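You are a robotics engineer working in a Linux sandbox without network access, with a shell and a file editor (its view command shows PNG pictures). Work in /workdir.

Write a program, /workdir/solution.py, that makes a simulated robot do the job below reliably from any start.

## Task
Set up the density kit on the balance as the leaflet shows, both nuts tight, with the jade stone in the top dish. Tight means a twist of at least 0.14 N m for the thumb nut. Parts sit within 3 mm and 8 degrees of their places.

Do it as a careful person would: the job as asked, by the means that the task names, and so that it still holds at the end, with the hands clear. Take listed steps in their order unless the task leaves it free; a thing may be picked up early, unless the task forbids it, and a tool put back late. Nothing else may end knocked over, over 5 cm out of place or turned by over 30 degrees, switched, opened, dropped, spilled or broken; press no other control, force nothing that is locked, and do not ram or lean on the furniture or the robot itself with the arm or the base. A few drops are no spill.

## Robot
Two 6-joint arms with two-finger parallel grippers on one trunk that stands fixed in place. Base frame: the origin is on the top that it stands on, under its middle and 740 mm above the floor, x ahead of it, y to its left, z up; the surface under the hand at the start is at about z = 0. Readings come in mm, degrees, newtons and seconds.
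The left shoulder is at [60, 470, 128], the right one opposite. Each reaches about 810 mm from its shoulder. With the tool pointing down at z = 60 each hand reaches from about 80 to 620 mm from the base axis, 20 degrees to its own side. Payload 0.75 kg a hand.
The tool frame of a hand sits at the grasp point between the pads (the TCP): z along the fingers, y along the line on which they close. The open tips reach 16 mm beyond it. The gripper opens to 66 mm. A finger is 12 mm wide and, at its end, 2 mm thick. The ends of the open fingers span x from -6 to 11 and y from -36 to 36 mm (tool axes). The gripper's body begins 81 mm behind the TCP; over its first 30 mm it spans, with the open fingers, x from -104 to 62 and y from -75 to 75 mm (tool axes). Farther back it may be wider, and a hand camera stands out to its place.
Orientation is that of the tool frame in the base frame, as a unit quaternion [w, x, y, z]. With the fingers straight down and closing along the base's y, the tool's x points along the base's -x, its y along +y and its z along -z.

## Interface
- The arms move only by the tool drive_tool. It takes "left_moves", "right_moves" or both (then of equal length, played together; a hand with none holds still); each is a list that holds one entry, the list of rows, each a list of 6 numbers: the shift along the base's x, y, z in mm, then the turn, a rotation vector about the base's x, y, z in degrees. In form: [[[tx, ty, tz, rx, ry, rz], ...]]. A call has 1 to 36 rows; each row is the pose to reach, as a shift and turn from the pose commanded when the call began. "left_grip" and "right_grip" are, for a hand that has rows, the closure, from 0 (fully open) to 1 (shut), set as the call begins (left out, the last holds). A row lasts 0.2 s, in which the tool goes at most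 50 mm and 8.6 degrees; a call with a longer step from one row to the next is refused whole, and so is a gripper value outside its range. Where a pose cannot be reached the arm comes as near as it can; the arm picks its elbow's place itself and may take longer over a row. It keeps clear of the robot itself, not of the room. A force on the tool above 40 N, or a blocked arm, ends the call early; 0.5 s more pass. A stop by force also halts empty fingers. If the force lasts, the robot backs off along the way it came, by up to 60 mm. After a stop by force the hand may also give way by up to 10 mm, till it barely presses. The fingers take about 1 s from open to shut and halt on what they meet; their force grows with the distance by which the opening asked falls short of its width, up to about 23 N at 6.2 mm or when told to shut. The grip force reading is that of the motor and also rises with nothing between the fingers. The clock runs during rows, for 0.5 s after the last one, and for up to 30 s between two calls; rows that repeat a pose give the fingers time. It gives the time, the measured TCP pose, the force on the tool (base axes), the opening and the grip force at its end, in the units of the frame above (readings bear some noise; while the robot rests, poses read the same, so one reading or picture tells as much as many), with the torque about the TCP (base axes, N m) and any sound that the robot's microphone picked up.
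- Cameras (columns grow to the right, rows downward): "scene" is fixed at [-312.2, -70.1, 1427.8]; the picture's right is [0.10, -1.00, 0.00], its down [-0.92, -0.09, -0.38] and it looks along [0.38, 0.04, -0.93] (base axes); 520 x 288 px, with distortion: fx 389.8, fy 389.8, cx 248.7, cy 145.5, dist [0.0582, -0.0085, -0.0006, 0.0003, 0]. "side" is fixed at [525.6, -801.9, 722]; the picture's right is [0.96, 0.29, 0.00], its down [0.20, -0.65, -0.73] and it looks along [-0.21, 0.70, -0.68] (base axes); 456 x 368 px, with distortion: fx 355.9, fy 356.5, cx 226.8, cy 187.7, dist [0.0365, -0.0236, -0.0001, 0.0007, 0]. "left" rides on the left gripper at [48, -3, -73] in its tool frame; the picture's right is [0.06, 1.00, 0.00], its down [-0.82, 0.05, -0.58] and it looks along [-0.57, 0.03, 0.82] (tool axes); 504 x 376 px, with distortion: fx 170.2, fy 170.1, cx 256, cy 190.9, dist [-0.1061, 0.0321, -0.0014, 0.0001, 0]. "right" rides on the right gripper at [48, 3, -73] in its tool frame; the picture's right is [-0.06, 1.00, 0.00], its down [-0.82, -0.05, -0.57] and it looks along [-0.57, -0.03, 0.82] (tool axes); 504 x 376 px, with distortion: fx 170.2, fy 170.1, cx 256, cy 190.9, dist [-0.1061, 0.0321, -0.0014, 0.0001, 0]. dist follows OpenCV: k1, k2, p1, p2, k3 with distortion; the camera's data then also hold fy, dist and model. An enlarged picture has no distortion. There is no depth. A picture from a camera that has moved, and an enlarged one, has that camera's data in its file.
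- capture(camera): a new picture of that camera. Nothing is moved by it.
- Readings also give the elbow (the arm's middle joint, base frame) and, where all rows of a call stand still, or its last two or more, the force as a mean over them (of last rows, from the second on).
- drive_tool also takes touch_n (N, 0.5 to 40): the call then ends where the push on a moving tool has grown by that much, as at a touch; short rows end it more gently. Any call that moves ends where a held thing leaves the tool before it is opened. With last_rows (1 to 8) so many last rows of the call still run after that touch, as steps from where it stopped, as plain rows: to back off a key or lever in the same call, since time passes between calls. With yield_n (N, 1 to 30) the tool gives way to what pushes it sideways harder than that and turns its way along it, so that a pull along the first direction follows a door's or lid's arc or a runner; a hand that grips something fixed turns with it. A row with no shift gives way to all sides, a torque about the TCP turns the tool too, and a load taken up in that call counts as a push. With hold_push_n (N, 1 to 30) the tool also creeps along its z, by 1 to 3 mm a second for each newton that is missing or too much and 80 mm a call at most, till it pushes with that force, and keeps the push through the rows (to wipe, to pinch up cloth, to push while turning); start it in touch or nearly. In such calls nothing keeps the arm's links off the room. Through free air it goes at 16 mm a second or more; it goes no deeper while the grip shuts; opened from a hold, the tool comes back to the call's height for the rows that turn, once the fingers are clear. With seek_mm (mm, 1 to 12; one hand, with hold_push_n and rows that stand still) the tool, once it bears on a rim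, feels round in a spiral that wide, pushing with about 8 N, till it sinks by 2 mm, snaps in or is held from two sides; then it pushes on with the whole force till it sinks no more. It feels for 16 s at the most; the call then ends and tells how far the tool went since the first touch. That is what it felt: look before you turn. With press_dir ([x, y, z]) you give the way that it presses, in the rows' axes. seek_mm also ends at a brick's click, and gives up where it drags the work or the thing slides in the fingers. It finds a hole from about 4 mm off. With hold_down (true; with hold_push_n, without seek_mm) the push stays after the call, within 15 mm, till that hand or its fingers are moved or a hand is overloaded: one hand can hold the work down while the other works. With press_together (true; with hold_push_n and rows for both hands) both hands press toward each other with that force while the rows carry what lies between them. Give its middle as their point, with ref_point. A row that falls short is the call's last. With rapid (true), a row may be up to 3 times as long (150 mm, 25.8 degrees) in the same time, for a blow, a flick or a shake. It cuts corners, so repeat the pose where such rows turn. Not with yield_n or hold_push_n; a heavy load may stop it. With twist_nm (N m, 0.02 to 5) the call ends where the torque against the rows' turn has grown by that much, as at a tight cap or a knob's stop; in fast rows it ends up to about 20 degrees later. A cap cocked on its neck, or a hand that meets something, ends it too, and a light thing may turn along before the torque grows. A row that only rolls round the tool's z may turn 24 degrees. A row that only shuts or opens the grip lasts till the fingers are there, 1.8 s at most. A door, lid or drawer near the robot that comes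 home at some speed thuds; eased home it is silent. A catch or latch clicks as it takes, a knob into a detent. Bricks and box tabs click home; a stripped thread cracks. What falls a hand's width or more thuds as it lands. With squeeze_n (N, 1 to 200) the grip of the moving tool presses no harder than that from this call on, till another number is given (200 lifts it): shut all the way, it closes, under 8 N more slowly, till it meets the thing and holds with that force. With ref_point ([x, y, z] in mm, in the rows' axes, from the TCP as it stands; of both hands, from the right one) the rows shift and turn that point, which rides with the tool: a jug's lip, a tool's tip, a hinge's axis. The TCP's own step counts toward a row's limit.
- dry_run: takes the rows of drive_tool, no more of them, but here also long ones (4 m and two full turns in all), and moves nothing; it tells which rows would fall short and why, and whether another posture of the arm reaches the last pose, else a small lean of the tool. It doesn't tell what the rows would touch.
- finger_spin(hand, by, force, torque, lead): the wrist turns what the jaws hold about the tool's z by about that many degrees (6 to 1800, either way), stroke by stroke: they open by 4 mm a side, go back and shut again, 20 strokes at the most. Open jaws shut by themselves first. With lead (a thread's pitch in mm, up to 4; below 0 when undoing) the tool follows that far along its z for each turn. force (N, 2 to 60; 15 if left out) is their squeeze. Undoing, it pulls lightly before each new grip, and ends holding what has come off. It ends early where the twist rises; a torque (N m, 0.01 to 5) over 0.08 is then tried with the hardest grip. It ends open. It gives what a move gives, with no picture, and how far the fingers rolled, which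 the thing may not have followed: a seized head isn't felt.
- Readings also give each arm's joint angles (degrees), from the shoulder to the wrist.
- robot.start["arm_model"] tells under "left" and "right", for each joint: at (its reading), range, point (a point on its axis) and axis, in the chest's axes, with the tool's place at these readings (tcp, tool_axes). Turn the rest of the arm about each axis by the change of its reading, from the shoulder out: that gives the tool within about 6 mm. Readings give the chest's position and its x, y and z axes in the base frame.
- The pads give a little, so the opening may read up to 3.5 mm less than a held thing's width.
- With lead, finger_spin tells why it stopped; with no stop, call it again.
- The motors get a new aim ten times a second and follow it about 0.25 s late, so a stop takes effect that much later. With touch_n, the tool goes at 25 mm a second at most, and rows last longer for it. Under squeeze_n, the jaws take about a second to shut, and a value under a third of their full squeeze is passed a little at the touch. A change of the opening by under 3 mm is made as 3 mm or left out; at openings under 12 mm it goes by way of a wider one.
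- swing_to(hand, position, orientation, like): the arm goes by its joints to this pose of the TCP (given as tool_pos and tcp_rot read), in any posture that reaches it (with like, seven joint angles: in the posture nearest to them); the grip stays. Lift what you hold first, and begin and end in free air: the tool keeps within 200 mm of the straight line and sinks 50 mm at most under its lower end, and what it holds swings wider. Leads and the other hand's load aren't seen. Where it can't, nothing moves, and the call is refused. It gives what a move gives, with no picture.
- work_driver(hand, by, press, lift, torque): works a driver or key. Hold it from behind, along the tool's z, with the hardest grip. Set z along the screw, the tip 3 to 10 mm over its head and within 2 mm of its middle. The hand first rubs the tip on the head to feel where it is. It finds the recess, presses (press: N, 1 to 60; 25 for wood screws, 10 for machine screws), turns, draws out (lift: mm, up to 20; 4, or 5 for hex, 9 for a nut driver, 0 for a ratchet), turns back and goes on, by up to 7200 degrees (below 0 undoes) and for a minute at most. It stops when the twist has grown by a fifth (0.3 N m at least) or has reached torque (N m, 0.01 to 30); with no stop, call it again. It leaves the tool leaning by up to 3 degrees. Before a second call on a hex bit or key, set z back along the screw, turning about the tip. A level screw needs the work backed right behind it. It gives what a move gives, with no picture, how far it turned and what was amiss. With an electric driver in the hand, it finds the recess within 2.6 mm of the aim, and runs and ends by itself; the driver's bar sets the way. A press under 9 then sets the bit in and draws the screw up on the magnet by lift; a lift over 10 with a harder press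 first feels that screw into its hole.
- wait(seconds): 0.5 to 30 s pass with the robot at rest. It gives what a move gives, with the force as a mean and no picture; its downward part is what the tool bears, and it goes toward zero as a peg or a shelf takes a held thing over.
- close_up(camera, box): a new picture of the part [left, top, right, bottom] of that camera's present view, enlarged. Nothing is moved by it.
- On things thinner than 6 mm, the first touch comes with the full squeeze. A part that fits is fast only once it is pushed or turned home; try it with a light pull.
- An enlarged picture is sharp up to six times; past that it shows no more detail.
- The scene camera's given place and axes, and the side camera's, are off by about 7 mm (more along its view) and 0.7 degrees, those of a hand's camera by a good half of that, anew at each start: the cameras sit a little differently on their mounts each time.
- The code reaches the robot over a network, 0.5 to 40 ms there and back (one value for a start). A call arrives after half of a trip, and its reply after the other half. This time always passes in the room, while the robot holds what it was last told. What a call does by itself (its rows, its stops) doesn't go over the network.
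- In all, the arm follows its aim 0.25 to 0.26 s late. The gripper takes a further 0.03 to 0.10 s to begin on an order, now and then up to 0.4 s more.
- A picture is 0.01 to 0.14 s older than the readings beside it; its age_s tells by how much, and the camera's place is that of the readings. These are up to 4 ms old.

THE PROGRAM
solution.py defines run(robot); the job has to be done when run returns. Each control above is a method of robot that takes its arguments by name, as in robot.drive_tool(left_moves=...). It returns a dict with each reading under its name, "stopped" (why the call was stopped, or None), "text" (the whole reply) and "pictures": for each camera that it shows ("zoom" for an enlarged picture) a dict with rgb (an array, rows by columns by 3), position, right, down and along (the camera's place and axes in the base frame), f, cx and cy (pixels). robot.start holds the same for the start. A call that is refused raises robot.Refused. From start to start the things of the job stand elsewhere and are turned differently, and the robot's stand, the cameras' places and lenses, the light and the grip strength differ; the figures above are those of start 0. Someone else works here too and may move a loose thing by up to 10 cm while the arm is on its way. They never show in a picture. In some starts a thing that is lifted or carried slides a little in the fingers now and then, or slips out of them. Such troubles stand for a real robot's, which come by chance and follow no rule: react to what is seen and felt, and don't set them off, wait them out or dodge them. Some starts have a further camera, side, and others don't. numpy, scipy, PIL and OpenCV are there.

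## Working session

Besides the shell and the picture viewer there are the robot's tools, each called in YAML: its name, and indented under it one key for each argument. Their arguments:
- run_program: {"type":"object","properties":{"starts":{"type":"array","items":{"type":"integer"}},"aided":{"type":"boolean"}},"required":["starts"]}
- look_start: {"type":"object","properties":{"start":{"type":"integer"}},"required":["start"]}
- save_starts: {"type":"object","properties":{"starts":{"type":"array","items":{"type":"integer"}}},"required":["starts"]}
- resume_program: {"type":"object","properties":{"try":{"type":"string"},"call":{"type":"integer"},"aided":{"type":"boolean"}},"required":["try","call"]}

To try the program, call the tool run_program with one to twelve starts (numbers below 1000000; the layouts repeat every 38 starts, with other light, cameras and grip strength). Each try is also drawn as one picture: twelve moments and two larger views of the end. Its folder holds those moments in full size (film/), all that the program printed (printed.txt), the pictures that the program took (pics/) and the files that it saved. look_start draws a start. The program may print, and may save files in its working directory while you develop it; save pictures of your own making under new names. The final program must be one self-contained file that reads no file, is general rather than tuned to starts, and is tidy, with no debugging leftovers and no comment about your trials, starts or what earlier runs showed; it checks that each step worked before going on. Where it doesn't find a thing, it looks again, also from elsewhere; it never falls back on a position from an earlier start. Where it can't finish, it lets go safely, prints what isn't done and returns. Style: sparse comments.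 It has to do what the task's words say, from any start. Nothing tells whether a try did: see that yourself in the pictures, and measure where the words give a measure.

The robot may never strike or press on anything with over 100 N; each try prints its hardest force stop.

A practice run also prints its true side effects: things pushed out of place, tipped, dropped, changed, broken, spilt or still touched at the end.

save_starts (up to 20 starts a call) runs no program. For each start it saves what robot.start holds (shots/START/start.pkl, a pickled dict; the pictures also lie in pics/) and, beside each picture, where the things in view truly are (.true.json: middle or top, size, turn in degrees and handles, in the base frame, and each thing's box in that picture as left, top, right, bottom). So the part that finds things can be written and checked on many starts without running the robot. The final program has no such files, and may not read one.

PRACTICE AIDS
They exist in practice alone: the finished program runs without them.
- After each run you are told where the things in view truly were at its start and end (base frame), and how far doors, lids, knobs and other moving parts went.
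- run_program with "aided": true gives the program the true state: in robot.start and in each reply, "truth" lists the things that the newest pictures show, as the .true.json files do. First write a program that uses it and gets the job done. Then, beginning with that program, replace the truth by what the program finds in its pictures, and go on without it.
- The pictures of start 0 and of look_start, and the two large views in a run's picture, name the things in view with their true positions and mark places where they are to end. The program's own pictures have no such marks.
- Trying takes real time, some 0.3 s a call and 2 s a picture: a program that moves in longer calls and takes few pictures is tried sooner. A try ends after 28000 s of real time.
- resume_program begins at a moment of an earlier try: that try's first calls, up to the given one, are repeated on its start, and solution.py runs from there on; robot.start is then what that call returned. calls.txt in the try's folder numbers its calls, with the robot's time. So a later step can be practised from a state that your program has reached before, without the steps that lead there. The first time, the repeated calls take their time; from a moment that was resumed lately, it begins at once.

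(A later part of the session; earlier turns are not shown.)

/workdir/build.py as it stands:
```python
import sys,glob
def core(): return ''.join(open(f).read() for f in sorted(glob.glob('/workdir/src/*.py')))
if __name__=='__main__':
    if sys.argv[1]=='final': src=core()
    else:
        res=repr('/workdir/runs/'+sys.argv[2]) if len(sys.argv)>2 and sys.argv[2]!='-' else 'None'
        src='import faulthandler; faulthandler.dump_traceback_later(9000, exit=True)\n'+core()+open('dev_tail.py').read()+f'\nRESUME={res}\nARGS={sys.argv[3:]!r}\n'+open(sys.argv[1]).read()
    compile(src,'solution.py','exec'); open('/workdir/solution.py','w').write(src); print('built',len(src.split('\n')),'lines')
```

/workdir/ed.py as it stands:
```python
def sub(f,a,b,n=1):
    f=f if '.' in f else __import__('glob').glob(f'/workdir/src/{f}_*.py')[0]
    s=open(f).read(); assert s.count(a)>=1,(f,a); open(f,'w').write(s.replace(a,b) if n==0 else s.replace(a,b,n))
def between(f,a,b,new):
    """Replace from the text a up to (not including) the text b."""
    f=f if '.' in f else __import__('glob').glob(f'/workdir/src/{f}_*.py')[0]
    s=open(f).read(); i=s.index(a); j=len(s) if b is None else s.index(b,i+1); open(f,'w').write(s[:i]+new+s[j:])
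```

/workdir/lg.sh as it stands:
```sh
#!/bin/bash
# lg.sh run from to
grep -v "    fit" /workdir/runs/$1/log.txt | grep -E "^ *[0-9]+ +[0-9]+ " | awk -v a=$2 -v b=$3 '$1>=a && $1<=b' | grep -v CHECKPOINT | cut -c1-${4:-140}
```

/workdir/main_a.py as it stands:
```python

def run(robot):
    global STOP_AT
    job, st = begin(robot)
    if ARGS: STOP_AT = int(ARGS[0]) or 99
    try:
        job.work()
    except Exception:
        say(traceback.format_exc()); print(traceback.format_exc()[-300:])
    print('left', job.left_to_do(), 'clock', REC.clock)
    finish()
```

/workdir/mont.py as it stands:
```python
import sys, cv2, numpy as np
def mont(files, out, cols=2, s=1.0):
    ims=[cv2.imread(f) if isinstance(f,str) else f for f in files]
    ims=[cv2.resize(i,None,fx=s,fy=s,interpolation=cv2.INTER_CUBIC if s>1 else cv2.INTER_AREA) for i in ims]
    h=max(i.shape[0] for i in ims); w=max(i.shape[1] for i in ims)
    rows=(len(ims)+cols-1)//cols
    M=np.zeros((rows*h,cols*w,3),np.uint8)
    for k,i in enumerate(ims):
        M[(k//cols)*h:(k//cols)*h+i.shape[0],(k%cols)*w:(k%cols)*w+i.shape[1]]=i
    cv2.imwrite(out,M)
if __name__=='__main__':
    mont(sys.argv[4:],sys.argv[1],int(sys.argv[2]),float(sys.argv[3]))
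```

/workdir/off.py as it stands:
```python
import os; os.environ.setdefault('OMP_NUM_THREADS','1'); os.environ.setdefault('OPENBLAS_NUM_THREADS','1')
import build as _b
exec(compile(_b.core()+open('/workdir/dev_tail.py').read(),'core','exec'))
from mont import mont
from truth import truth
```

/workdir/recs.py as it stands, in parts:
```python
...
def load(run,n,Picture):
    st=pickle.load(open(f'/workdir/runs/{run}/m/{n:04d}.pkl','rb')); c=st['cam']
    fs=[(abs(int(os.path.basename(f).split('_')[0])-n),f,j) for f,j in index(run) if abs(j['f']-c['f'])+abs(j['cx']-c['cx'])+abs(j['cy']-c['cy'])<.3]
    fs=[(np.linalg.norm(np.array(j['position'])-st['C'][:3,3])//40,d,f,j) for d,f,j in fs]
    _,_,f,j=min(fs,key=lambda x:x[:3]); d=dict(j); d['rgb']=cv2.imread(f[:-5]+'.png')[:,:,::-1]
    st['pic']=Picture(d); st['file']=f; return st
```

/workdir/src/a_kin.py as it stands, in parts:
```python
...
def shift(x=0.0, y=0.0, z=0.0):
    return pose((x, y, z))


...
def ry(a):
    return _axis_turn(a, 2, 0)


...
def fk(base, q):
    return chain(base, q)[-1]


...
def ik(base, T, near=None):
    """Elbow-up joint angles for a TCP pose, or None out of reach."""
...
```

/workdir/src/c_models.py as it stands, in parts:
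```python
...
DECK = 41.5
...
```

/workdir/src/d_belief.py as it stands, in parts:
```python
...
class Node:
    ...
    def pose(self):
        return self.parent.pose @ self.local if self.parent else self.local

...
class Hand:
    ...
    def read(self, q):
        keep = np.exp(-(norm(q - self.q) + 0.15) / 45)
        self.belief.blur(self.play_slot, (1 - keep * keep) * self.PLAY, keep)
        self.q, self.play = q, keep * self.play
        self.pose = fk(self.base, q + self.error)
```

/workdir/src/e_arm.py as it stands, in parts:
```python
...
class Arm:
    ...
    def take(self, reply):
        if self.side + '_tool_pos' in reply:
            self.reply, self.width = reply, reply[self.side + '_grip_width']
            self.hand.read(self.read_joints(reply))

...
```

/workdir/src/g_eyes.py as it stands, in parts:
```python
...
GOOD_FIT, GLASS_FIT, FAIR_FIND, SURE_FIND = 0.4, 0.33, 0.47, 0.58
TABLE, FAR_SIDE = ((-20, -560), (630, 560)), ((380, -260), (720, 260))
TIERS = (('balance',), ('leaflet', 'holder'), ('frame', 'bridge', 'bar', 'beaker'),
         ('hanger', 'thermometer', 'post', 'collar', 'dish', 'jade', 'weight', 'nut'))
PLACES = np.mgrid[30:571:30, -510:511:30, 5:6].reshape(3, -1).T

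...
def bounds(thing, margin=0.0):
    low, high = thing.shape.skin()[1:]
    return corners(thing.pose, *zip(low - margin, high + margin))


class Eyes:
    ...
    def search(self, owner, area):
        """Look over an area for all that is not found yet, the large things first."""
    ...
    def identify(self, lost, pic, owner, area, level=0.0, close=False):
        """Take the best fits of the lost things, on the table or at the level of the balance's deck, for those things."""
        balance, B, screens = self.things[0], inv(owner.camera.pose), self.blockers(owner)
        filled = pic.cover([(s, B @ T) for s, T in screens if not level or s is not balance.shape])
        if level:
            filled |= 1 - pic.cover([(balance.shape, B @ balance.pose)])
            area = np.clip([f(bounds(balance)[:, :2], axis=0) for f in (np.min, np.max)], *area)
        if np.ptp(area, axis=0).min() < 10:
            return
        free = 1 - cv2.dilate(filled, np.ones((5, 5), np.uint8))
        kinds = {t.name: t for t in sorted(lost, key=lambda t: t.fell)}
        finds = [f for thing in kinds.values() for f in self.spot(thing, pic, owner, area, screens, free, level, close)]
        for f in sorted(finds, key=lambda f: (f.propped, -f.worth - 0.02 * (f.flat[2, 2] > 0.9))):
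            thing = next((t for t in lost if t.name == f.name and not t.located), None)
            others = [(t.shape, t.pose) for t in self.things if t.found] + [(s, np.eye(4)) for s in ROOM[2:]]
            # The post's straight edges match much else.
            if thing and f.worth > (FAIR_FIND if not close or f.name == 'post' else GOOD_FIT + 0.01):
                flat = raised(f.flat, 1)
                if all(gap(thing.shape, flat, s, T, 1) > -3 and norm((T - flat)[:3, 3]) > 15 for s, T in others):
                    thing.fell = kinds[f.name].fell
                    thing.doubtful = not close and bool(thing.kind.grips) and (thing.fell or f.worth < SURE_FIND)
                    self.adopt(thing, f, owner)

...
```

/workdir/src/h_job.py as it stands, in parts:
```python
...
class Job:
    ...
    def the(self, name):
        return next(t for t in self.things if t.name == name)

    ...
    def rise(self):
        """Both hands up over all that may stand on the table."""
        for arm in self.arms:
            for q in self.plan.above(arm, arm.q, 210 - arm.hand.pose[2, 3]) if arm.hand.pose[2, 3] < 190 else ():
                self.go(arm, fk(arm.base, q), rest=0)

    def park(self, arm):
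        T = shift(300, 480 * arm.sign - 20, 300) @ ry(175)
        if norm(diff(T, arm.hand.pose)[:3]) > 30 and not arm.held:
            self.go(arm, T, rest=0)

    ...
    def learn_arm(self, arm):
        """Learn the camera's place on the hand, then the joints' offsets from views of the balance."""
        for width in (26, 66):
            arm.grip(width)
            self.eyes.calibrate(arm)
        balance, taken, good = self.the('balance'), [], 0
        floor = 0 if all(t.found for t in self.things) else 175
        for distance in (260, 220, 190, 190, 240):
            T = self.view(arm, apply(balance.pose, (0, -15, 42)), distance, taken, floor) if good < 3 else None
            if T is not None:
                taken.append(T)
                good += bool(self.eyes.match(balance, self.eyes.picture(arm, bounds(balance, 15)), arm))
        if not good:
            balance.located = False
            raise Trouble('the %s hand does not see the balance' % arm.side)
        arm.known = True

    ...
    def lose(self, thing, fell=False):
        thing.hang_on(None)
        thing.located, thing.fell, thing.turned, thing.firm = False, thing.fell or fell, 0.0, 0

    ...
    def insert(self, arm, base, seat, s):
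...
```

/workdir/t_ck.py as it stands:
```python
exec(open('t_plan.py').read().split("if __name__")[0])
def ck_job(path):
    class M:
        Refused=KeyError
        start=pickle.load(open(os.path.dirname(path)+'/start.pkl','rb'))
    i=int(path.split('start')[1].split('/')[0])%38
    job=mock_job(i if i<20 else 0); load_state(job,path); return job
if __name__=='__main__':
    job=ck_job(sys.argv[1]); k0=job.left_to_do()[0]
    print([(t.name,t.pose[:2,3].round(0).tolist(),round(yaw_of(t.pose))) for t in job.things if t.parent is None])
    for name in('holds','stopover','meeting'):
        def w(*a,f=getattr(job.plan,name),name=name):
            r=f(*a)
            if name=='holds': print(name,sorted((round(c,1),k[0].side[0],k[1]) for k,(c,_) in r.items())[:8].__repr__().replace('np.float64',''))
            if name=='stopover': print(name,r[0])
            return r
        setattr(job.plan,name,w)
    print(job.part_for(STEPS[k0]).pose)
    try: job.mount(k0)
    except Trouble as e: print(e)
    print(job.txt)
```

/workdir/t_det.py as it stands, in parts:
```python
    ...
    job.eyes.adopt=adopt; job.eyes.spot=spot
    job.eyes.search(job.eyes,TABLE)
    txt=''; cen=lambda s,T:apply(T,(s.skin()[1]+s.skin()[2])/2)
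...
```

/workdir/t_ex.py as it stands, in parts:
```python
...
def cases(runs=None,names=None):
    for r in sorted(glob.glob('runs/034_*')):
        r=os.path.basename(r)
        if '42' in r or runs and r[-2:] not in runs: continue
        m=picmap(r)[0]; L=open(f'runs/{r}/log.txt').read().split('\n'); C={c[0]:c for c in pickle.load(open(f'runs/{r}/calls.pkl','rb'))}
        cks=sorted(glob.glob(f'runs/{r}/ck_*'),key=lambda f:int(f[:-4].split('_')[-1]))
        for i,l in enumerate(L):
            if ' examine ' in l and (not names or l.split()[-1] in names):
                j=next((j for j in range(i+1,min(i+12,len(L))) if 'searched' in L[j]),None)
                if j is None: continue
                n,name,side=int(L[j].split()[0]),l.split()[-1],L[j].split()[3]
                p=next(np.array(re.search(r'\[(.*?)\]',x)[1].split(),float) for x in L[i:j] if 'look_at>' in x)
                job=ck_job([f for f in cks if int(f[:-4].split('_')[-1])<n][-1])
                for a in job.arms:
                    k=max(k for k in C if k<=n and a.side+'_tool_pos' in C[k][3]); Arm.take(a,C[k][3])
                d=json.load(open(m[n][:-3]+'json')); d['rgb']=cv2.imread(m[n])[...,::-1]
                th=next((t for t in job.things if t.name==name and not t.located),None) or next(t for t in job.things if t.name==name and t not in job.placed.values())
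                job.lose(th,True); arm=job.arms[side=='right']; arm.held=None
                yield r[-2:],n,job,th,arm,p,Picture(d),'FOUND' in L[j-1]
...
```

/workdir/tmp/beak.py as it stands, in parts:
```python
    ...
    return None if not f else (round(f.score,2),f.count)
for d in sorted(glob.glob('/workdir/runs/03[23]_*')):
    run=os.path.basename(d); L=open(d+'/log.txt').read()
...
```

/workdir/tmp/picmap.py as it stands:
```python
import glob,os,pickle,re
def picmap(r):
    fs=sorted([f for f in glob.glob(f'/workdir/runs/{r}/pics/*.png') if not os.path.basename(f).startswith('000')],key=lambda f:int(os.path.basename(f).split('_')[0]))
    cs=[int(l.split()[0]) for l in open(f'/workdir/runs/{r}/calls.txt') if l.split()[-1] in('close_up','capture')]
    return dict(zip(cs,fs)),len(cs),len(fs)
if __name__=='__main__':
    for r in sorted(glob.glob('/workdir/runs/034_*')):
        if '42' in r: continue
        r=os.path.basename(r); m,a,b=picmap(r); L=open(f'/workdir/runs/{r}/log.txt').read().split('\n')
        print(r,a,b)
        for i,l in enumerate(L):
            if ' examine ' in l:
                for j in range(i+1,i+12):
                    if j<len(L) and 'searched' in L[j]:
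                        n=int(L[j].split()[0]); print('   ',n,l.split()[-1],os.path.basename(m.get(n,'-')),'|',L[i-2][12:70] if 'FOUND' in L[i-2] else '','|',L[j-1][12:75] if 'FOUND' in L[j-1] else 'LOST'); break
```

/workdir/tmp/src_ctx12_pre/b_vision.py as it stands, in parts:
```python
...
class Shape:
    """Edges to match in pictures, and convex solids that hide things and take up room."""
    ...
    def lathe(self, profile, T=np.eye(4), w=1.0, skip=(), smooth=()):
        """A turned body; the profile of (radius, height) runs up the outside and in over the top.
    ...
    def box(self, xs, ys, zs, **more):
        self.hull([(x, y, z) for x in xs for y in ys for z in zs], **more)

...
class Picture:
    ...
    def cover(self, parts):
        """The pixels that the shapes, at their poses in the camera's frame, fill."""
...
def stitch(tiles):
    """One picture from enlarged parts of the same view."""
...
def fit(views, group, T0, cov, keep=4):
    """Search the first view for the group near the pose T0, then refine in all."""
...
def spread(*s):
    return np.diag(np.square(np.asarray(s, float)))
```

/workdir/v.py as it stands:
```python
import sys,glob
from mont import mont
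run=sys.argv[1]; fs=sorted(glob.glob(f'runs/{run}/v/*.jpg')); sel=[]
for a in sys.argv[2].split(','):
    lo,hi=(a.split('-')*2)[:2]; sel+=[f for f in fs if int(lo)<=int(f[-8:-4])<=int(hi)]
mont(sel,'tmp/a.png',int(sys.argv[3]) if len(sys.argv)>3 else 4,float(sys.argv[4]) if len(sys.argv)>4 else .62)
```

View /workdir/tmp/a.png

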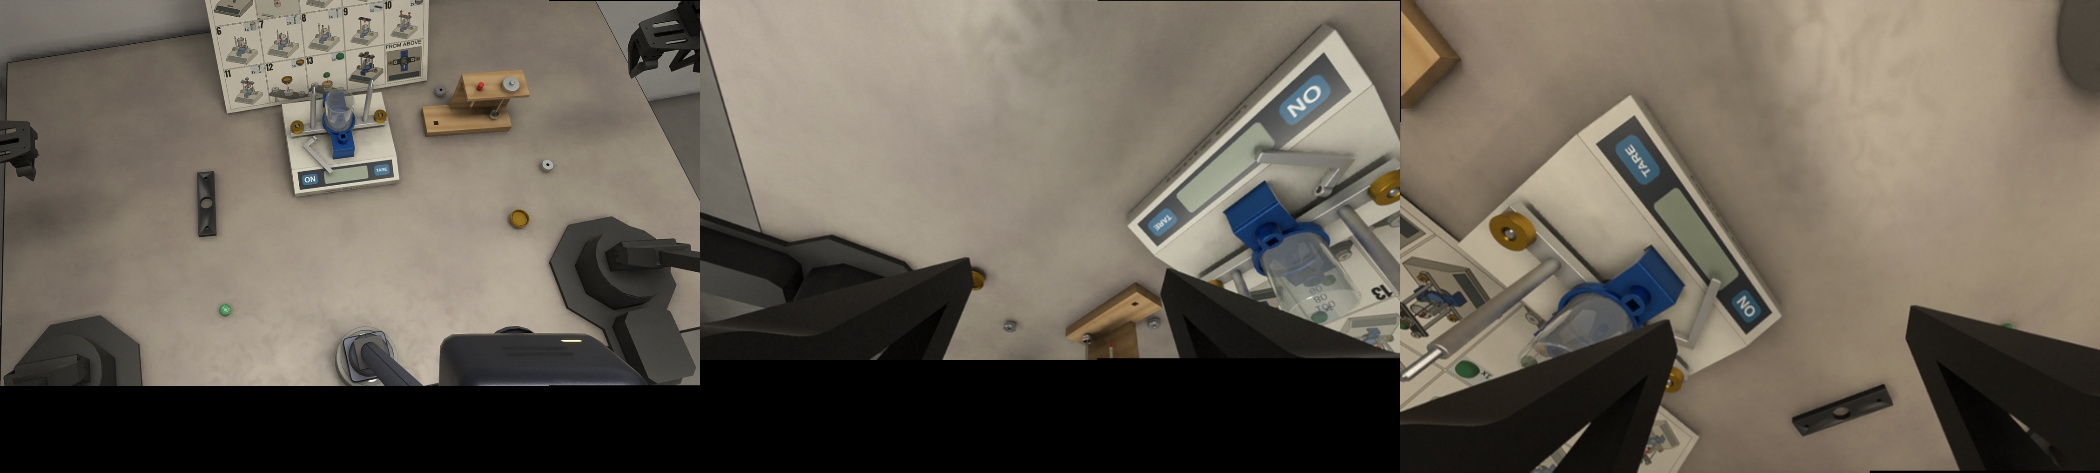

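```bash
cd /workdir; cat > tmp/ed15.py <<'E'
import sys; sys.path.insert(0,'/workdir')
from ed import *
sub('g',"""            filled |= 1 - pic.cover([(balance.shape, B @ balance.pose)])
            area = np.clip([f(bounds(balance)[:, :2], axis=0) for f in (np.min, np.max)], *area)
""","""            filled |= 1 - pic.cover([(DECK_SHAPE, B @ balance.pose)])
            area = np.clip([balance.pose[:2, 3] - 105, balance.pose[:2, 3] + 105], *area)
""")
sub('g',"PLACES = np","DECK_SHAPE = Shape()\nDECK_SHAPE.box((-96, 96), (-70, 68), (DECK - 1, DECK))\nPLACES = np")
E
python3 tmp/ed15.py; timeout 500 python3 tmp/e2.py 034_start53 post 500 700; grep -A3 -i "post" runs/034_start53/printed.txt | tail -3
```

```text
513 scene True w0.63 s0.64 lean89 [334. -16.  45.] | w0.51 s0.53 lean69 [335. -15.  46.] | w0.48 s0.49 lean89 [431. -45.  46.] 1s
519 left True w0.63 s0.64 lean90 [415. -25.  46.] | w0.51 s0.76 lean89 [417. -35.  51.] | w0.51 s0.55 lean89 [340. -17.  39.] 2s
526 right False  0s
531 left False  0s
540 right False  0s
546 right True w0.53 s0.55 lean88 [337. -14.  49.] | w0.49 s0.51 lean69 [405.  25.  41.] | w0.48 s0.53 lean89 [340. -12.  40.] 2s
558 right False w0.42 s0.43 lean89 [346.  67.  47.] | w0.38 s0.39 lean89 [348.  67.  46.] | w0.37 s0.41 lean89 [357.  74.  38.] 2s
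575 scene True w0.63 s0.64 lean89 [334. -16.  45.] | w0.54 s0.54 lean69 [329. -18.  46.] | w0.49 s0.51 lean89 [433. -44.  47.] 1s
581 right False w0.42 s0.45 lean89 [420. -71.  47.] | w0.42 s0.44 lean90 [418. -66.  49.] | w0.40 s0.43 lean69 [ 414. -158.   48.] 1s
587 right False  0s
593 right False  0s
604 left False  0s
610 left False  0s
627 scene True w0.63 s0.64 lean89 [335. -16.  44.] | w0.59 s0.60 lean69 [331. -17.  46.] | w0.50 s0.54 lean89 [337. -15.  43.] 1s
633 right False w0.29 s0.32 lean89 [ 440. -143.   49.] | w0.09 s0.31 lean89 [ 432. -122.   52.] | w0.07 s0.38 lean88 [ 430. -139.   50.] 2s
640 left False  0s
648 left False w0.33 s0.34 lean69 [ 421. -145.   44.] | w0.19 s0.65 lean89 [ 418. -138.   47.] | w0.19 s0.20 lean89 [ 414. -133.   49.] 2s
662 left False w0.42 s0.43 lean90 [343.  -7.  43.] | w0.40 s0.41 lean89 [504. -30.  44.] | w0.40 s0.42 lean90 [417.  45.  44.] 1s
676 left False w0.43 s0.44 lean89 [366.  50.  39.] | w0.39 s0.40 lean90 [439.   2.  46.] | w0.38 s0.38 lean69 [475. -18.  47.] 2s
684 left False w0.32 s0.33 lean89 [333. -83.  49.] | w0.31 s0.34 lean88 [ 333. -104.   48.] | w0.24 s0.25 lean90 [ 388. -121.   49.] 2s
Trouble: the post is not to be found
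Trouble: the post is not to be found
left [6, 7, 8, 9, 10, 11, 12, 13] clock 1526.0
```

```bash
cd /workdir; cat > tmp/ed16.py <<'E'
import sys; sys.path.insert(0,'/workdir')
from ed import *
sub('g',"""            # The post's straight edges match much else.
            if thing and f.worth > (FAIR_FIND if not close or f.name == 'post' else GOOD_FIT + 0.01):
""","""            if thing and f.worth > (CLOSE_FINDS.get(f.name, GOOD_FIT + 0.01) if close else FAIR_FIND):
""")
sub('g',"TABLE, FAR_SIDE","CLOSE_FINDS = {'post': 0.5}  # its straight edges match much else\nTABLE, FAR_SIDE")
sub('h',"floor = 0 if all(t.found for t in self.things) else 175","floor = 0 if all(t.found and not t.doubtful for t in self.things) else 175")
E
python3 tmp/ed16.py; sed -n 1,40p t_plan.py; python3 - <<'E'
import glob,pickle,numpy as np
np.set_printoptions(precision=0,suppress=True,linewidth=200)
S={}
for f in glob.glob('shots/*/start.pkl')+glob.glob('runs/03*/start.pkl'):
    import re
    n=int(re.search(r'(\d+)/start.pkl',f)[1]); s=pickle.load(open(f,'rb')); S[n]=s
for side in('left','right'):
    P=np.array([S[n][side+'_tool_pos'] for n in sorted(S)]); Q=np.array([S[n][side+'_joint angles'] for n in sorted(S)])
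    print(side,len(P),P.min(0),P.max(0),Q.min(0),Q.max(0),np.sort(Q[:,3])[:8])
print(sorted(S))
E
```

```text
exec(open('off.py').read())
import glob
class Mock:
    """Perfect kinematic robot, no pictures."""
    Refused=KeyError
    def __init__(s,i): s.start=pickle.load(open(f'shots/{i}/start.pkl','rb'))
def all_truth(i):
    f=sorted(glob.glob(f'runs/*_start{i}/survey.pkl')); T=pickle.load(open(f[-1],'rb'))['truth'] if f else []
    for t in truth(i):
        if not any(u['name']==t['name'] and norm(np.subtract(u['centre'],t['centre']))<15 for u in T): T.append(t)
    return T
def mock_job(i,post=0):
    job=Job(Mock(i)); set_truth(job,all_truth(i),post); job.rows=0; job.txt=''
    F=dict(pickle.load(open(f'tmp/found{i}.pkl','rb')))
    d=(job.the('balance').pose-F['balance'])[:3,3]
    for n in ('leaflet','post'):
        t=job.the(n)
        if n in F and (n=='post' or not t.found): t.put(None,pose(d)@F[n],np.eye(6)); t.located=True
    for arm in job.arms:
        def follow(path,pace=1,arm=arm,**k): arm.hand.read(path[-1]); job.rows+=len(path)
        def grip(w,sq=0,arm=arm,**k): arm.width=w or arm.width
        def meets(T,arm=arm): return norm((T[:3,3]-arm.base)[:2])<235 and T[2,3]<125 and min(gap(s,S,ROOM[3],np.eye(4),99) for s,S in gripper(T,10)[:1])<24
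        arm.follow,arm.grip,arm.relax,arm.meets_itself=follow,grip,lambda:None,meets
    job.see=lambda *a,**k:True; job.see_held=job.see; job.see_seat=job.see; job.settle=job.see; job.confirm=job.see
    def close_on(arm,thing,G,width): arm.width=arm.held_width=width; thing.hang_on(arm.hand); arm.held=thing
    job.close_on=close_on
    def insert(arm,base,seat,s,*a):
        T=base.pose@seat@inv(arm.held.local)
        job.go(arm,raised(T,s.gate+22)); job.slide(arm,T); q=arm.q
        job.txt+='>%s%.0f(%.1f)'%(arm.side[0],angle(T[:3,2],-UP)*np.sign(-T[2,0]+1e-3),strain(arm,q))
    job.insert=insert
    def screw(arm,base,seat,G):
        job.txt+='span%d'%job.plan.arc(arm,arm.held,base.pose@seat,G,36); arm.held.put(base,seat@shift(z=-THREAD),np.eye(6)); arm.held=None; arm.width=36; job.slide(arm,raised(arm.hand.pose,30))
    job.screw=screw; job.see_kit=lambda *a:(None,{}); job.eyes.match=lambda *a:True
    pd,ho=job.put_down,job.hand_over
    def put_down(arm,X): job.txt+='>PUT'; pd(arm,X)
    def hand_over(arm,*a): job.txt+='>HO'+arm.side[0]; ho(arm,*a)
    job.put_down,job.hand_over=put_down,hand_over
    return job
if __name__=='__main__':
left 40 [264. 122. 227.] [407. 486. 357.] [ -3. -22.   0.  56.  -0.  91.  -3.] [ 52.  18.   0. 105.   0. 115.  52.] [56. 67. 72. 73. 73. 75. 76. 76.]
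right 40 [ 281. -629.  204.] [396.   2. 273.] [-26.  -4.   0.  13.  -0.  85. -26.] [ 64.  48.   0.  99.   0. 121.  64.] [13. 16. 18. 19. 20. 32. 33. 34.]
[0, 1, 2, 3, 4, 5, 6, 7, 8, 9, 10, 11, 12, 13, 14, 15, 16, 17, 18, 19, 38, 39, 40, 41, 42, 43, 44, 45, 46, 47, 48, 49, 50, 51, 52, 53, 54, 55, 56, 57]
```

```bash
cd /workdir; cat > tmp/e3.py <<'E'
exec(open('t_plan.py').read().split("if __name__")[0])
import re
S={}
for f in glob.glob('shots/*/start.pkl')+glob.glob('runs/03*/start.pkl'):
    S[int(re.search(r'(\d+)/start.pkl',f)[1])]=pickle.load(open(f,'rb'))
class M:
    Refused=KeyError
for n in sorted(S):
    M.start=S[n]; job=Job(M()); txt=''
    for arm in job.arms:
        def follow(path,pace=1,arm=arm,**k):
            global txt
            z=[fk(arm.base,q)[2,3] for q in path]; txt+=' %s n%d pace%.1f zmin%.0f'%(arm.side[0],len(path),pace,min(z)); arm.hand.read(path[-1])
        arm.follow=follow
    e=job.arms[1].q[2]
    try:
        job.rise()
        for arm in job.arms: job.park(arm)
    except Trouble as t: txt+=' !!'+str(t)
    if e<35 or '!!' in txt or 'pace0' in txt: print(n,'elbow %.0f'%e,S[n]['right_tool_pos'],txt)
# random start postures
rng=np.random.default_rng(0); bad=0; N=0
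for k in range(400):
    M.start=S[0]; job=Job(M()); qs=[]
    for arm,lo,hi in zip(job.arms,((250,100,195),(260,-660,190)),((430,500,370),(420,30,300))):
        q=ik(arm.base,pose(rng.uniform(lo,hi))@ry(180)); qs.append(q)
        def follow(path,pace=1,arm=arm,**k): arm.hand.read(path[-1])
        arm.follow=follow
    if any(q is None for q in qs): continue
    for arm,q in zip(job.arms,qs): arm.hand.read(q)
    N+=1
    try:
        job.rise()
        for arm in job.arms: job.park(arm)
    except Trouble as t: bad+=1; print(t,[a.hand.pose[:3,3].round(0) for a in job.arms],[a.q.round(0) for a in job.arms])
print(N,bad)
E
timeout 550 python3 tmp/e3.py 2>&1 | tail -30
```

```text
4 elbow 20 [290.2, -0.0, 225.7]  l n7 pace1.0 zmin272 r n29 pace1.0 zmin234
7 elbow 34 [351.0, -49.8, 226.0]  l n15 pace1.0 zmin235 r n26 pace1.0 zmin234
13 elbow 33 [348.5, -62.3, 246.4]  l n15 pace1.0 zmin234 r n25 pace1.0 zmin254
39 elbow 15 [289.9, 1.9, 225.5]  l n4 pace1.0 zmin280 r n29 pace1.0 zmin234
41 elbow 32 [288.1, -33.3, 260.1]  l n14 pace1.0 zmin300 r n27 pace1.0 zmin267
42 elbow 13 [289.9, 2.1, 225.2]  l n13 pace1.0 zmin259 r n29 pace1.0 zmin234
47 elbow 16 [352.8, -35.0, 224.5]  l n11 pace1.0 zmin290 r n27 pace1.0 zmin234
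57 elbow 18 [289.7, -24.5, 263.1]  l n12 pace1.0 zmin288 r n27 pace1.0 zmin271
341 0
```

```bash
cd /workdir; sed -i 's/job.eyes.search(job.eyes,TABLE)/job.eyes.search(job.eyes,TABLE)/' t_det.py; timeout 300 python3 t_det.py 5 12 2>&1 | tail -3; timeout 200 python3 t_plan.py 3 2>&1 | tail -3 | cut -c1-400; python3 build.py main_a.py - 1
```

```text
5 17s  bal 0.78 hol 0.75 lea 0.68 col 0.86 fra 0.70 wei 0.74 wei 0.74 bri 0.72 bea 0.67 MISS-post bar 0.84 nut 0.76 nut 0.74 dis 0.66 jad 0.85 | false (np.float64(0.59), 'post') leaf [524.  -8.]
12 26s  bal 0.74 hol 0.67 lea 0.63 col 0.71 fra 0.64 wei 0.72 wei 0.70 bri 0.66 bea 0.68 pos 0.64 bar 0.81 nut 0.68 nut 0.56 dis 0.63 jad 0.68 | false (np.float64(0.58), 'post') leaf [-10. -11.  -0.]
3 32s  col>r10(0.0) fra>l30(0.0) wei>r40(0.5) wei>r40(0.4) bri>l20(0.0) bea>PUT>r0(0.0) pos>HOl>r20(0.0) the>r20(0.0) bar>PUT>r20(0.1) nut>r0(0.4)span295 nut>r18(0.2)span145 han>r30(0.0) dis>r20(0.0) jad>r20(0.0)
built 2755 lines
```

run_program:
  starts: [42,43]

```text
start 42: the program ran to its end; ended at 134 s after 100 calls; force stops 0; side effects: none; picture: runs/035_start42/film.png
truly, at the start (base frame, mm): density balance middle [349.0, -59.0, 32.0], turned 6.0 degrees; dust collar middle [206.0, -449.0, 5.0], turned 169.0 degrees; weighing frame middle [411.0, 228.0, 76.0], turned -85.0 degrees; counterweight middle [56.0, -66.0, 6.0], turned 150.0 degrees; counterweight middle [112.0, -226.0, 6.0], turned 69.0 degrees; beaker bridge middle [161.0, 89.0, 28.0], turned 15.0 degrees; small beaker middle [150.0, 278.0, 35.0], turned -79.0 degrees; thermometer post middle [258.0, -315.0, 5.0], turned -150.0 degrees; thermometer middle [414.0, -290.0, 102.0], turned -90.0 degrees; cross bar middle [313.0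, 212.0, 5.0], turned 123.0 degrees; basket hanger middle [414.0, -347.0, 86.0], turned -90.0 degrees; weighing dish middle [543.0, -359.0, 9.0], turned 66.0 degrees; jade stone middle [525.0, 237.0, 7.0], turned 132.0 degrees; thumb nut middle [359.0, -289.0, 7.0], turned -26.0 degrees; thumb nut middle [185.0, -354.0, 7.0], turned 57.0 degrees; leaflet middle [600.0, -86.0, 133.0], turned -91.0 degrees
truly, at the end (base frame, mm): density balance middle [349.0, -59.0, 32.0], turned 6.0 degrees; dust collar middle [348.0, -39.0, 47.0], turned 130.0 degrees; weighing frame middle [411.0, 228.0, 76.0], turned -85.0 degrees; counterweight middle [56.0, -66.0, 6.0], turned 150.0 degrees; counterweight middle [112.0, -226.0, 6.0], turned 69.0 degrees; beaker bridge middle [161.0, 89.0, 28.0], turned 15.0 degrees; small beaker middle [150.0, 278.0, 35.0], turned -79.0 degrees; thermometer post middle [258.0, -315.0, 5.0], turned -150.0 degrees; thermometer middle [414.0, -290.0, 102.0], turned -90.0 degrees; cross bar middle [313.0, 212.0, 5.0], turned 123.0 degrees; basket hanger middle [414.0, -347.0, 86.0], turned -90.0 degrees; weighing dish middle [543.0, -359.0, 9.0], turned 66.0 degrees; jade stone middle [525.0, 237.0, 7.0], turned 132.0 degrees; thumb nut middle [359.0, -289.0, 7.0], turned -26.0 degrees; thumb nut middle [185.0, -354.0, 7.0], turned 57.0 degrees; parts holder middle [420.0, -295.0, 64.0], turned -90.0 degrees
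left [1, 2, 3, 4, 5, 6, 7, 8, 9, 10, 11, 12, 13] clock 134.2

start 43: the program ran to its end; ended at 139 s after 137 calls; force stops 0; side effects: none; picture: runs/035_start43/film.png
truly, at the start (base frame, mm): density balance middle [284.0, -59.0, 32.0], turned 17.0 degrees; dust collar middle [119.0, -329.0, 5.0], turned 25.0 degrees; weighing frame middle [474.0, 112.0, 76.0], turned -102.0 degrees; counterweight middle [455.0, -81.0, 6.0], turned -131.0 degrees; counterweight middle [328.0, -487.0, 6.0], turned -120.0 degrees; beaker bridge middle [292.0, 124.0, 28.0], turned -104.0 degrees; small beaker middle [196.0, 252.0, 35.0], turned -156.0 degrees; thermometer post middle [485.0, -380.0, 5.0], turned 91.0 degrees; thermometer middle [382.0, -281.0, 102.0], turned -82.0 degrees; cross bar middle [368.0, 373.0, 5.0], turned -126.0 degrees; basket hanger middle [391.0, -338.0, 86.0], turned -82.0 degrees; weighing dish middle [311.0, -266.0, 9.0], turned 92.0 degrees; jade stone middle [160.0, 96.0, 7.0], turned -47.0 degrees; thumb nut middle [117.0, -215.0, 7.0], turned 172.0 degrees; thumb nut middle [210.0, -289.0, 7.0], turned 49.0 degrees; parts holder middle [389.0, -285.0, 64.0], turned -82.0 degrees
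truly, at the end (base frame, mm): density balance middle [284.0, -59.0, 32.0], turned 17.0 degrees; dust collar middle [278.0, -40.0, 47.0], turned 28.0 degrees; weighing frame middle [474.0, 112.0, 76.0], turned -102.0 degrees; counterweight middle [455.0, -81.0, 6.0], turned -131.0 degrees; counterweight middle [328.0, -487.0, 6.0], turned -120.0 degrees; beaker bridge middle [292.0, 124.0, 28.0], turned -104.0 degrees; small beaker middle [196.0, 252.0, 35.0], turned -156.0 degrees; thermometer post middle [485.0, -380.0, 5.0], turned 91.0 degrees; thermometer middle [382.0, -281.0, 102.0], turned -82.0 degrees; cross bar middle [368.0, 373.0, 5.0], turned -126.0 degrees; basket hanger middle [391.0, -338.0, 86.0], turned -82.0 degrees; weighing dish middle [311.0, -266.0, 9.0], turned 92.0 degrees; jade stone middle [160.0, 96.0, 7.0], turned -47.0 degrees; thumb nut middle [117.0, -215.0, 7.0], turned 172.0 degrees; thumb nut middle [210.0, -289.0, 7.0], turned 49.0 degrees; parts holder middle [389.0, -285.0, 64.0], turned -82.0 degrees
left [1, 2, 3, 4, 5, 6, 7, 8, 9, 10, 11, 12, 13] clock 139.1
```

```bash
cd /workdir; for s in 42 43; do ./lg.sh 035_start$s 0 200 | grep -E "FOUND (post|nut|dish)|examine|lose|TROUBLE|searched|look_at"; echo; done
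```

```text
  22    35   FOUND nut scene 0.78 [ 180. -350.    6.] yaw -0 lean 0
  22    35   FOUND post scene 0.75 [ 252. -311.    5.] yaw 120 lean 89
  22    35   FOUND nut scene 0.73 [ 353. -285.    6.] yaw -0 lean 0
  22    35   FOUND dish scene 0.56 [ 538. -355.    8.] yaw 0 lean 0
  22    35 searched scene missing []
  46   125 examine dish
  49   145 look_at> right [ 543. -361.    8.] d147
  49   145 lose dish
  50   147   FOUND dish right 0.67 [ 544. -358.    8.] yaw 0 lean 0
  79   178 close_on [ 0.01 -0.21  0.   -0.12  0.06 -0.  ]
  80   181 close_on> width 38.8

  22    32   FOUND nut scene 0.76 [ 119. -220.    6.] yaw -0 lean 0
  22    32   FOUND nut scene 0.65 [ 212. -294.    6.] yaw 0 lean 0
  22    32   FOUND dish scene 0.58 [ 312. -271.    8.] yaw -0 lean 0
  22    32 searched scene missing ['post']
  66   131 searched scene missing ['post']
  68   145 look_at> right [  90 -210    5] d340
  72   150 searched right missing ['post']
  74   163 look_at> right [ 450 -360    5] d340
  78   168   FOUND post right 0.74 [ 490. -393.   17.] yaw -88 lean 90
  78   168 searched right missing []
 116   200 close_on [-0.42  0.66 -0.85 -0.17  0.15  0.06]
 117   203 close_on> width 38.4
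```

```bash
cd /workdir; python3 v.py 034_start43 424-501 6 0.36; python3 - <<'E'
import sys; sys.path.insert(0,'tmp')
from picmap import picmap
from mont import mont
import cv2
m=picmap('035_start43')[0]
mont([m[k] for k in (75,76,77,78)],'tmp/b.png',2,1.2)
E
```

```text
(no output)
```

View /workdir/tmp/a.png

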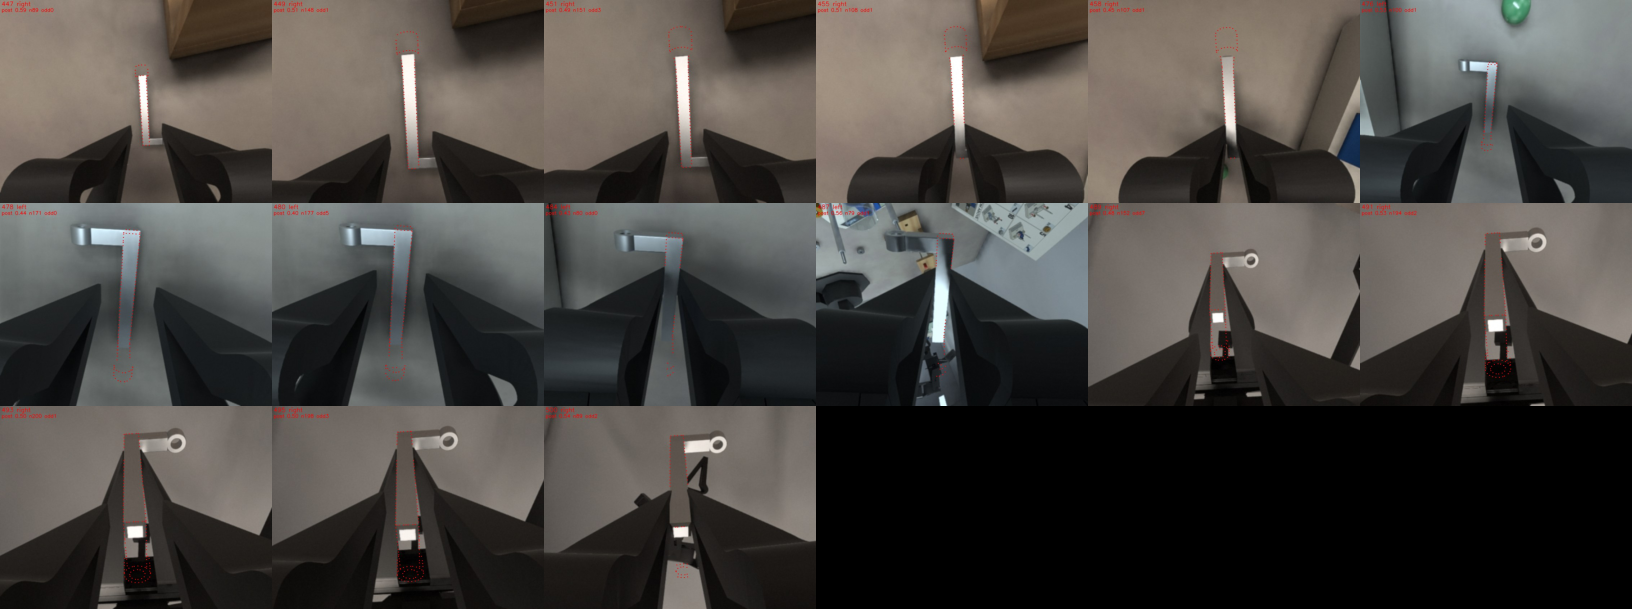

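View /workdir/tmp/b.png

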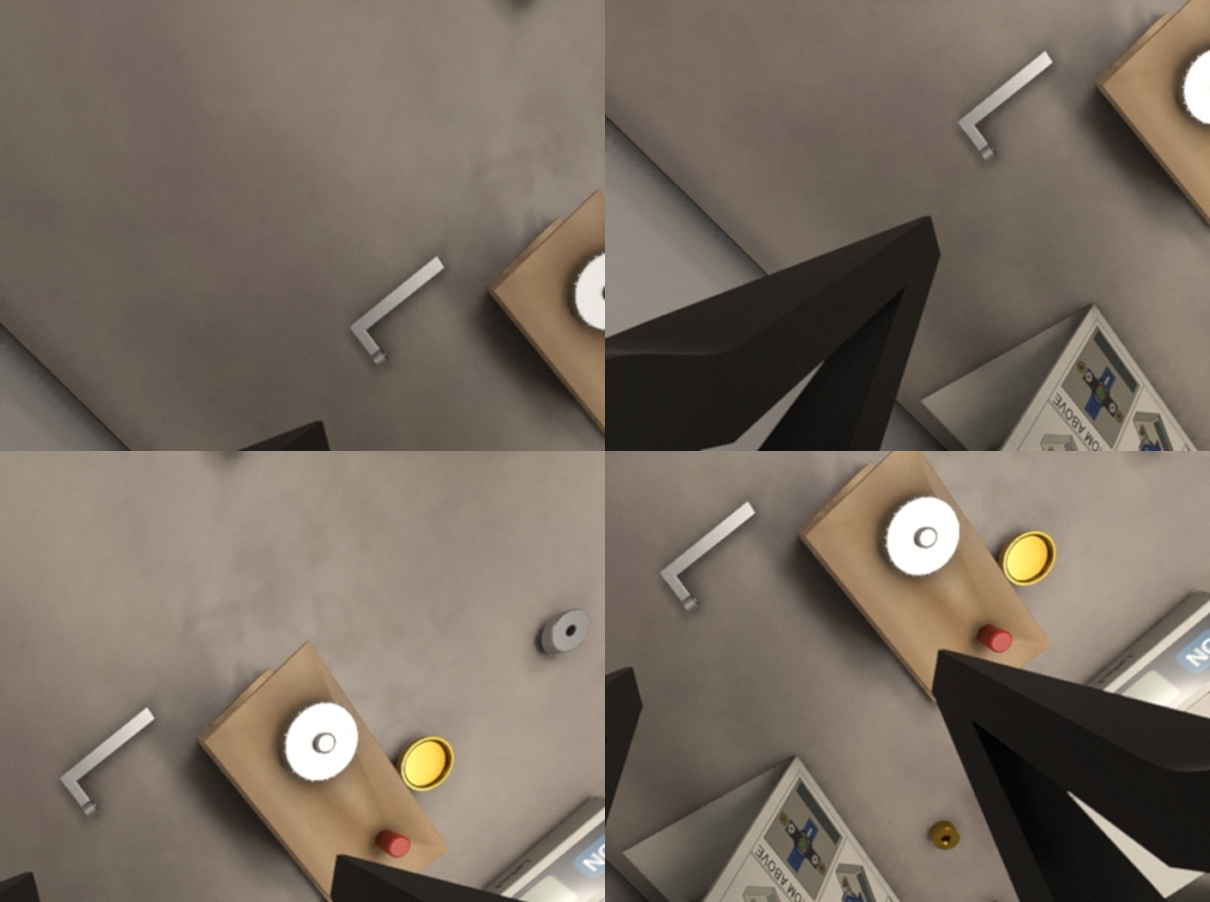

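```bash
cd /workdir; cat > tmp/e4.py <<'E'
exec(open('t_ex.py').read().split("\nif __name__=='__main__':\n    for r,n")[0])
HEAD=Shape(); HEAD.box((-4,4),(6,21.1),(70,78),keep=lambda a,b:a[1]!=b[1]); HEAD.lathe([(5.6,70),(5.6,78),(3.3,78),(3.3,70)],shift(0,25),skip=(3,))
def report(tag,job,owner,pic,area,close,truth=None):
    th=job.the('post'); ALL=[]; sp=job.eyes.spot
    def spot(*a,**k): x=list(sp(*a,**k)); ALL.extend(x); return x
    job.eyes.spot=spot; C=owner.camera.pose
    job.eyes.identify([th],pic,owner,area,0,close)
    A=sorted([f for f in ALL if not f.propped],key=lambda f:-f.worth); out=[]; seen=set()
    for f in A:
        key=(round(f.T[2,1]),round(f.T[2,0]),round(np.degrees(np.arctan2(f.T[1,2],f.T[0,2]))/40),*np.round(f.T[:2,3]/60))
        if key in seen or len(out)>3 or f.worth<.4: continue
        seen.add(key); h=fit([(pic,C,[])],[(HEAD,np.eye(4))],f.T,spread(.2,.2,.2,.1,.1,.1),1)
        out.append('%s w%.2f n%d head %.2f n%d'%('UP' if f.T[2,1]>.8 else 'DN' if f.T[2,1]<-.8 else 'sd',f.worth,f.count,h.score if h else 0,h.count if h else 0))
    print(tag,truth or '',' | '.join(out),flush=True)
def mosaic_case(r,n,side,p=None):
    m=picmap(r)[0]; C={c[0]:c for c in pickle.load(open(f'runs/{r}/calls.pkl','rb'))}
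    cks=sorted(glob.glob(f'runs/{r}/ck_*'),key=lambda f:int(f[:-4].split('_')[-1])); ns=[]
    while n-len(ns) in m: ns.append(n-len(ns))
    job=ck_job(([f for f in cks if int(f[:-4].split('_')[-1])<n] or cks[:1])[-1])
    for a in job.arms:
        k=max(k for k in C if k<=n and a.side+'_tool_pos' in C[k][3]); Arm.take(a,C[k][3]); a.held=None
    tiles=[]
    for k in ns[::-1]:
        d=json.load(open(m[k][:-3]+'json')); d['rgb']=cv2.imread(m[k])[...,::-1]; tiles.append(d)
    job.lose(job.the('post')); job.the('post').fell=False
    return job,job.eyes if side=='scene' else job.arms[side=='right'],Picture(stitch(tiles)),TABLE if p is None else np.clip((np.array(p)-190,np.array(p)+190),*TABLE)
if __name__=='__main__':
    report('35/43',*mosaic_case('035_start43',78,'right',(450,-360)),False,'sd')
    for r,n,job,th,arm,p,pic,ok in cases(names=['post']):
        report('%s/%d'%(r,n),job,arm,pic,(p[:2]-20,p[:2]+20),True,str(ok))
    for r in sorted(glob.glob('runs/03[23]_*')):
        r=r[5:]; n=int(next(l for l in open(f'runs/{r}/log.txt') if 'searched scene' in l).split()[0])
        report(r,*mosaic_case(r,n,'scene'),False)
E
timeout 570 python3 tmp/e4.py 2>&1 | tail -50; grep -h -o "thermometer post middle \[[^]]*\]" runs/0[23]*/printed.txt | head -3
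```

```text
35/43 sd UP w0.73 n83 head 0.63 n16 | sd w0.71 n98 head 0.55 n23 | UP w0.66 n82 head 0.41 n16 | sd w0.54 n110 head 0.16 n31
41/515 True sd w0.59 n187 head 0.51 n56 | sd w0.45 n163 head 0.15 n30
43/514 False 
43/694 False sd w0.46 n158 head 0.23 n36 | sd w0.43 n150 head 0.12 n31
43/725 False 
46/547 True sd w0.62 n171 head 0.62 n35 | DN w0.49 n152 head 0.24 n15 | UP w0.48 n177 head 0.29 n50 | sd w0.40 n200 head 0.16 n61
46/612 True sd w0.71 n126 head 0.62 n32 | DN w0.69 n107 head 0.32 n15 | UP w0.67 n116 head 0.38 n27 | UP w0.62 n125 head 0.45 n47
50/363 True sd w0.54 n178 head 0.58 n36 | UP w0.48 n159 head 0.24 n31 | DN w0.43 n158 head 0.29 n15 | sd w0.43 n187 head 0.44 n37
51/941 True sd w0.61 n178 head 0.61 n35 | UP w0.50 n160 head 0.33 n29 | DN w0.43 n158 head 0.33 n10 | UP w0.43 n164 head 0.22 n32
53/549 False 
53/596 False 
53/652 False 
53/665 False 
53/724 False 
53/882 False 
53/916 False 
55/325 True sd w0.58 n217 head 0.65 n43 | sd w0.55 n218 head 0.66 n43 | UP w0.40 n208 head 0.25 n44
032_start13  sd w0.73 n102 head 0.73 n29 | UP w0.53 n91 head 0.18 n18 | sd w0.49 n111 head 0.63 n31 | UP w0.48 n95 head 0.17 n25
032_start14  sd w0.68 n96 head 0.71 n26 | sd w0.50 n91 head 0.17 n19 | sd w0.49 n77 head 0.37 n20 | UP w0.46 n92 head 0.60 n23
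032_start15  sd w0.69 n90 head 0.57 n20 | UP w0.56 n84 head 0.19 n17 | sd w0.55 n91 head 0.08 n19 | UP w0.54 n91 head 0.22 n24
032_start17  sd w0.72 n93 head 0.68 n21 | UP w0.62 n84 head 0.40 n18 | UP w0.60 n83 head 0.45 n16 | sd w0.56 n90 head 0.13 n17
032_start19  sd w0.67 n99 head 0.62 n29 | UP w0.56 n82 head 0.40 n18 | sd w0.54 n99 head 0.48 n22 | UP w0.53 n87 head 0.36 n24
032_start3  sd w0.70 n78 head 0.71 n22 | UP w0.63 n66 head 0.56 n20 | UP w0.62 n60 head 0.60 n14 | sd w0.55 n100 head 0.59 n19
032_start4  sd w0.70 n100 head 0.67 n27 | UP w0.63 n86 head 0.57 n20 | sd w0.55 n97 head 0.29 n26 | UP w0.53 n80 head 0.26 n14
032_start8  sd w0.81 n107 head 0.75 n31 | UP w0.67 n90 head 0.31 n16 | UP w0.55 n68 head 0.21 n22 | sd w0.52 n77 head 0.55 n23
032_start9  UP w0.65 n85 head 0.58 n14 | sd w0.65 n82 head 0.68 n10 | sd w0.60 n101 head 0.56 n24 | UP w0.52 n90 head 0.34 n22
033_start38  sd w0.80 n80 head 0.75 n28 | UP w0.61 n57 head 0.35 n14 | UP w0.58 n62 head 0.48 n19 | sd w0.51 n88 head 0.62 n19
033_start39  sd w0.69 n91 head 0.79 n17 | UP w0.59 n80 head 0.43 n14 | UP w0.57 n34 head 0.37 n15 | UP w0.56 n80 head 0.34 n14
033_start40  sd w0.66 n86 head 0.57 n18 | UP w0.55 n83 head 0.20 n19 | sd w0.54 n65 head 0.28 n28 | UP w0.51 n86 head 0.30 n25
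033_start43  sd w0.54 n94 head 0.62 n20 | sd w0.52 n97 head 0.61 n20 | sd w0.52 n77 head 0.59 n23 | sd w0.52 n95 head 0.54 n18
033_start44  sd w0.67 n106 head 0.64 n30 | UP w0.58 n93 head 0.38 n20 | UP w0.58 n86 head 0.36 n15 | sd w0.55 n97 head 0.22 n23
033_start45  sd w0.67 n107 head 0.65 n32 | sd w0.50 n101 head 0.25 n23 | UP w0.48 n92 head 0.18 n18 | sd w0.47 n109 head 0.16 n31
033_start48  sd w0.62 n88 head 0.54 n22 | UP w0.57 n70 head 0.00 n0 | sd w0.55 n101 head 0.65 n24 | sd w0.51 n99 head 0.55 n23
033_start49  sd w0.72 n109 head 0.73 n31 | UP w0.60 n88 head 0.48 n15 | UP w0.58 n93 head 0.55 n23 | sd w0.56 n97 head 0.58 n19
033_start50  sd w0.82 n107 head 0.80 n31 | UP w0.73 n85 head 0.53 n14 | UP w0.71 n81 head 0.50 n13 | sd w0.52 n110 head 0.13 n29
033_start52  sd w0.74 n89 head 0.77 n19 | UP w0.59 n82 head 0.20 n14 | sd w0.55 n88 head 0.25 n18 | sd w0.55 n91 head 0.19 n17
033_start54  UP w0.75 n89 head 0.68 n18 | UP w0.63 n86 head 0.40 n25 | UP w0.61 n81 head 0.43 n13 | sd w0.59 n71 head 0.68 n20
033_start56  sd w0.70 n99 head 0.61 n28 | UP w0.61 n90 head 0.37 n23 | sd w0.59 n99 head 0.63 n19 | sd w0.57 n92 head 0.18 n20
```

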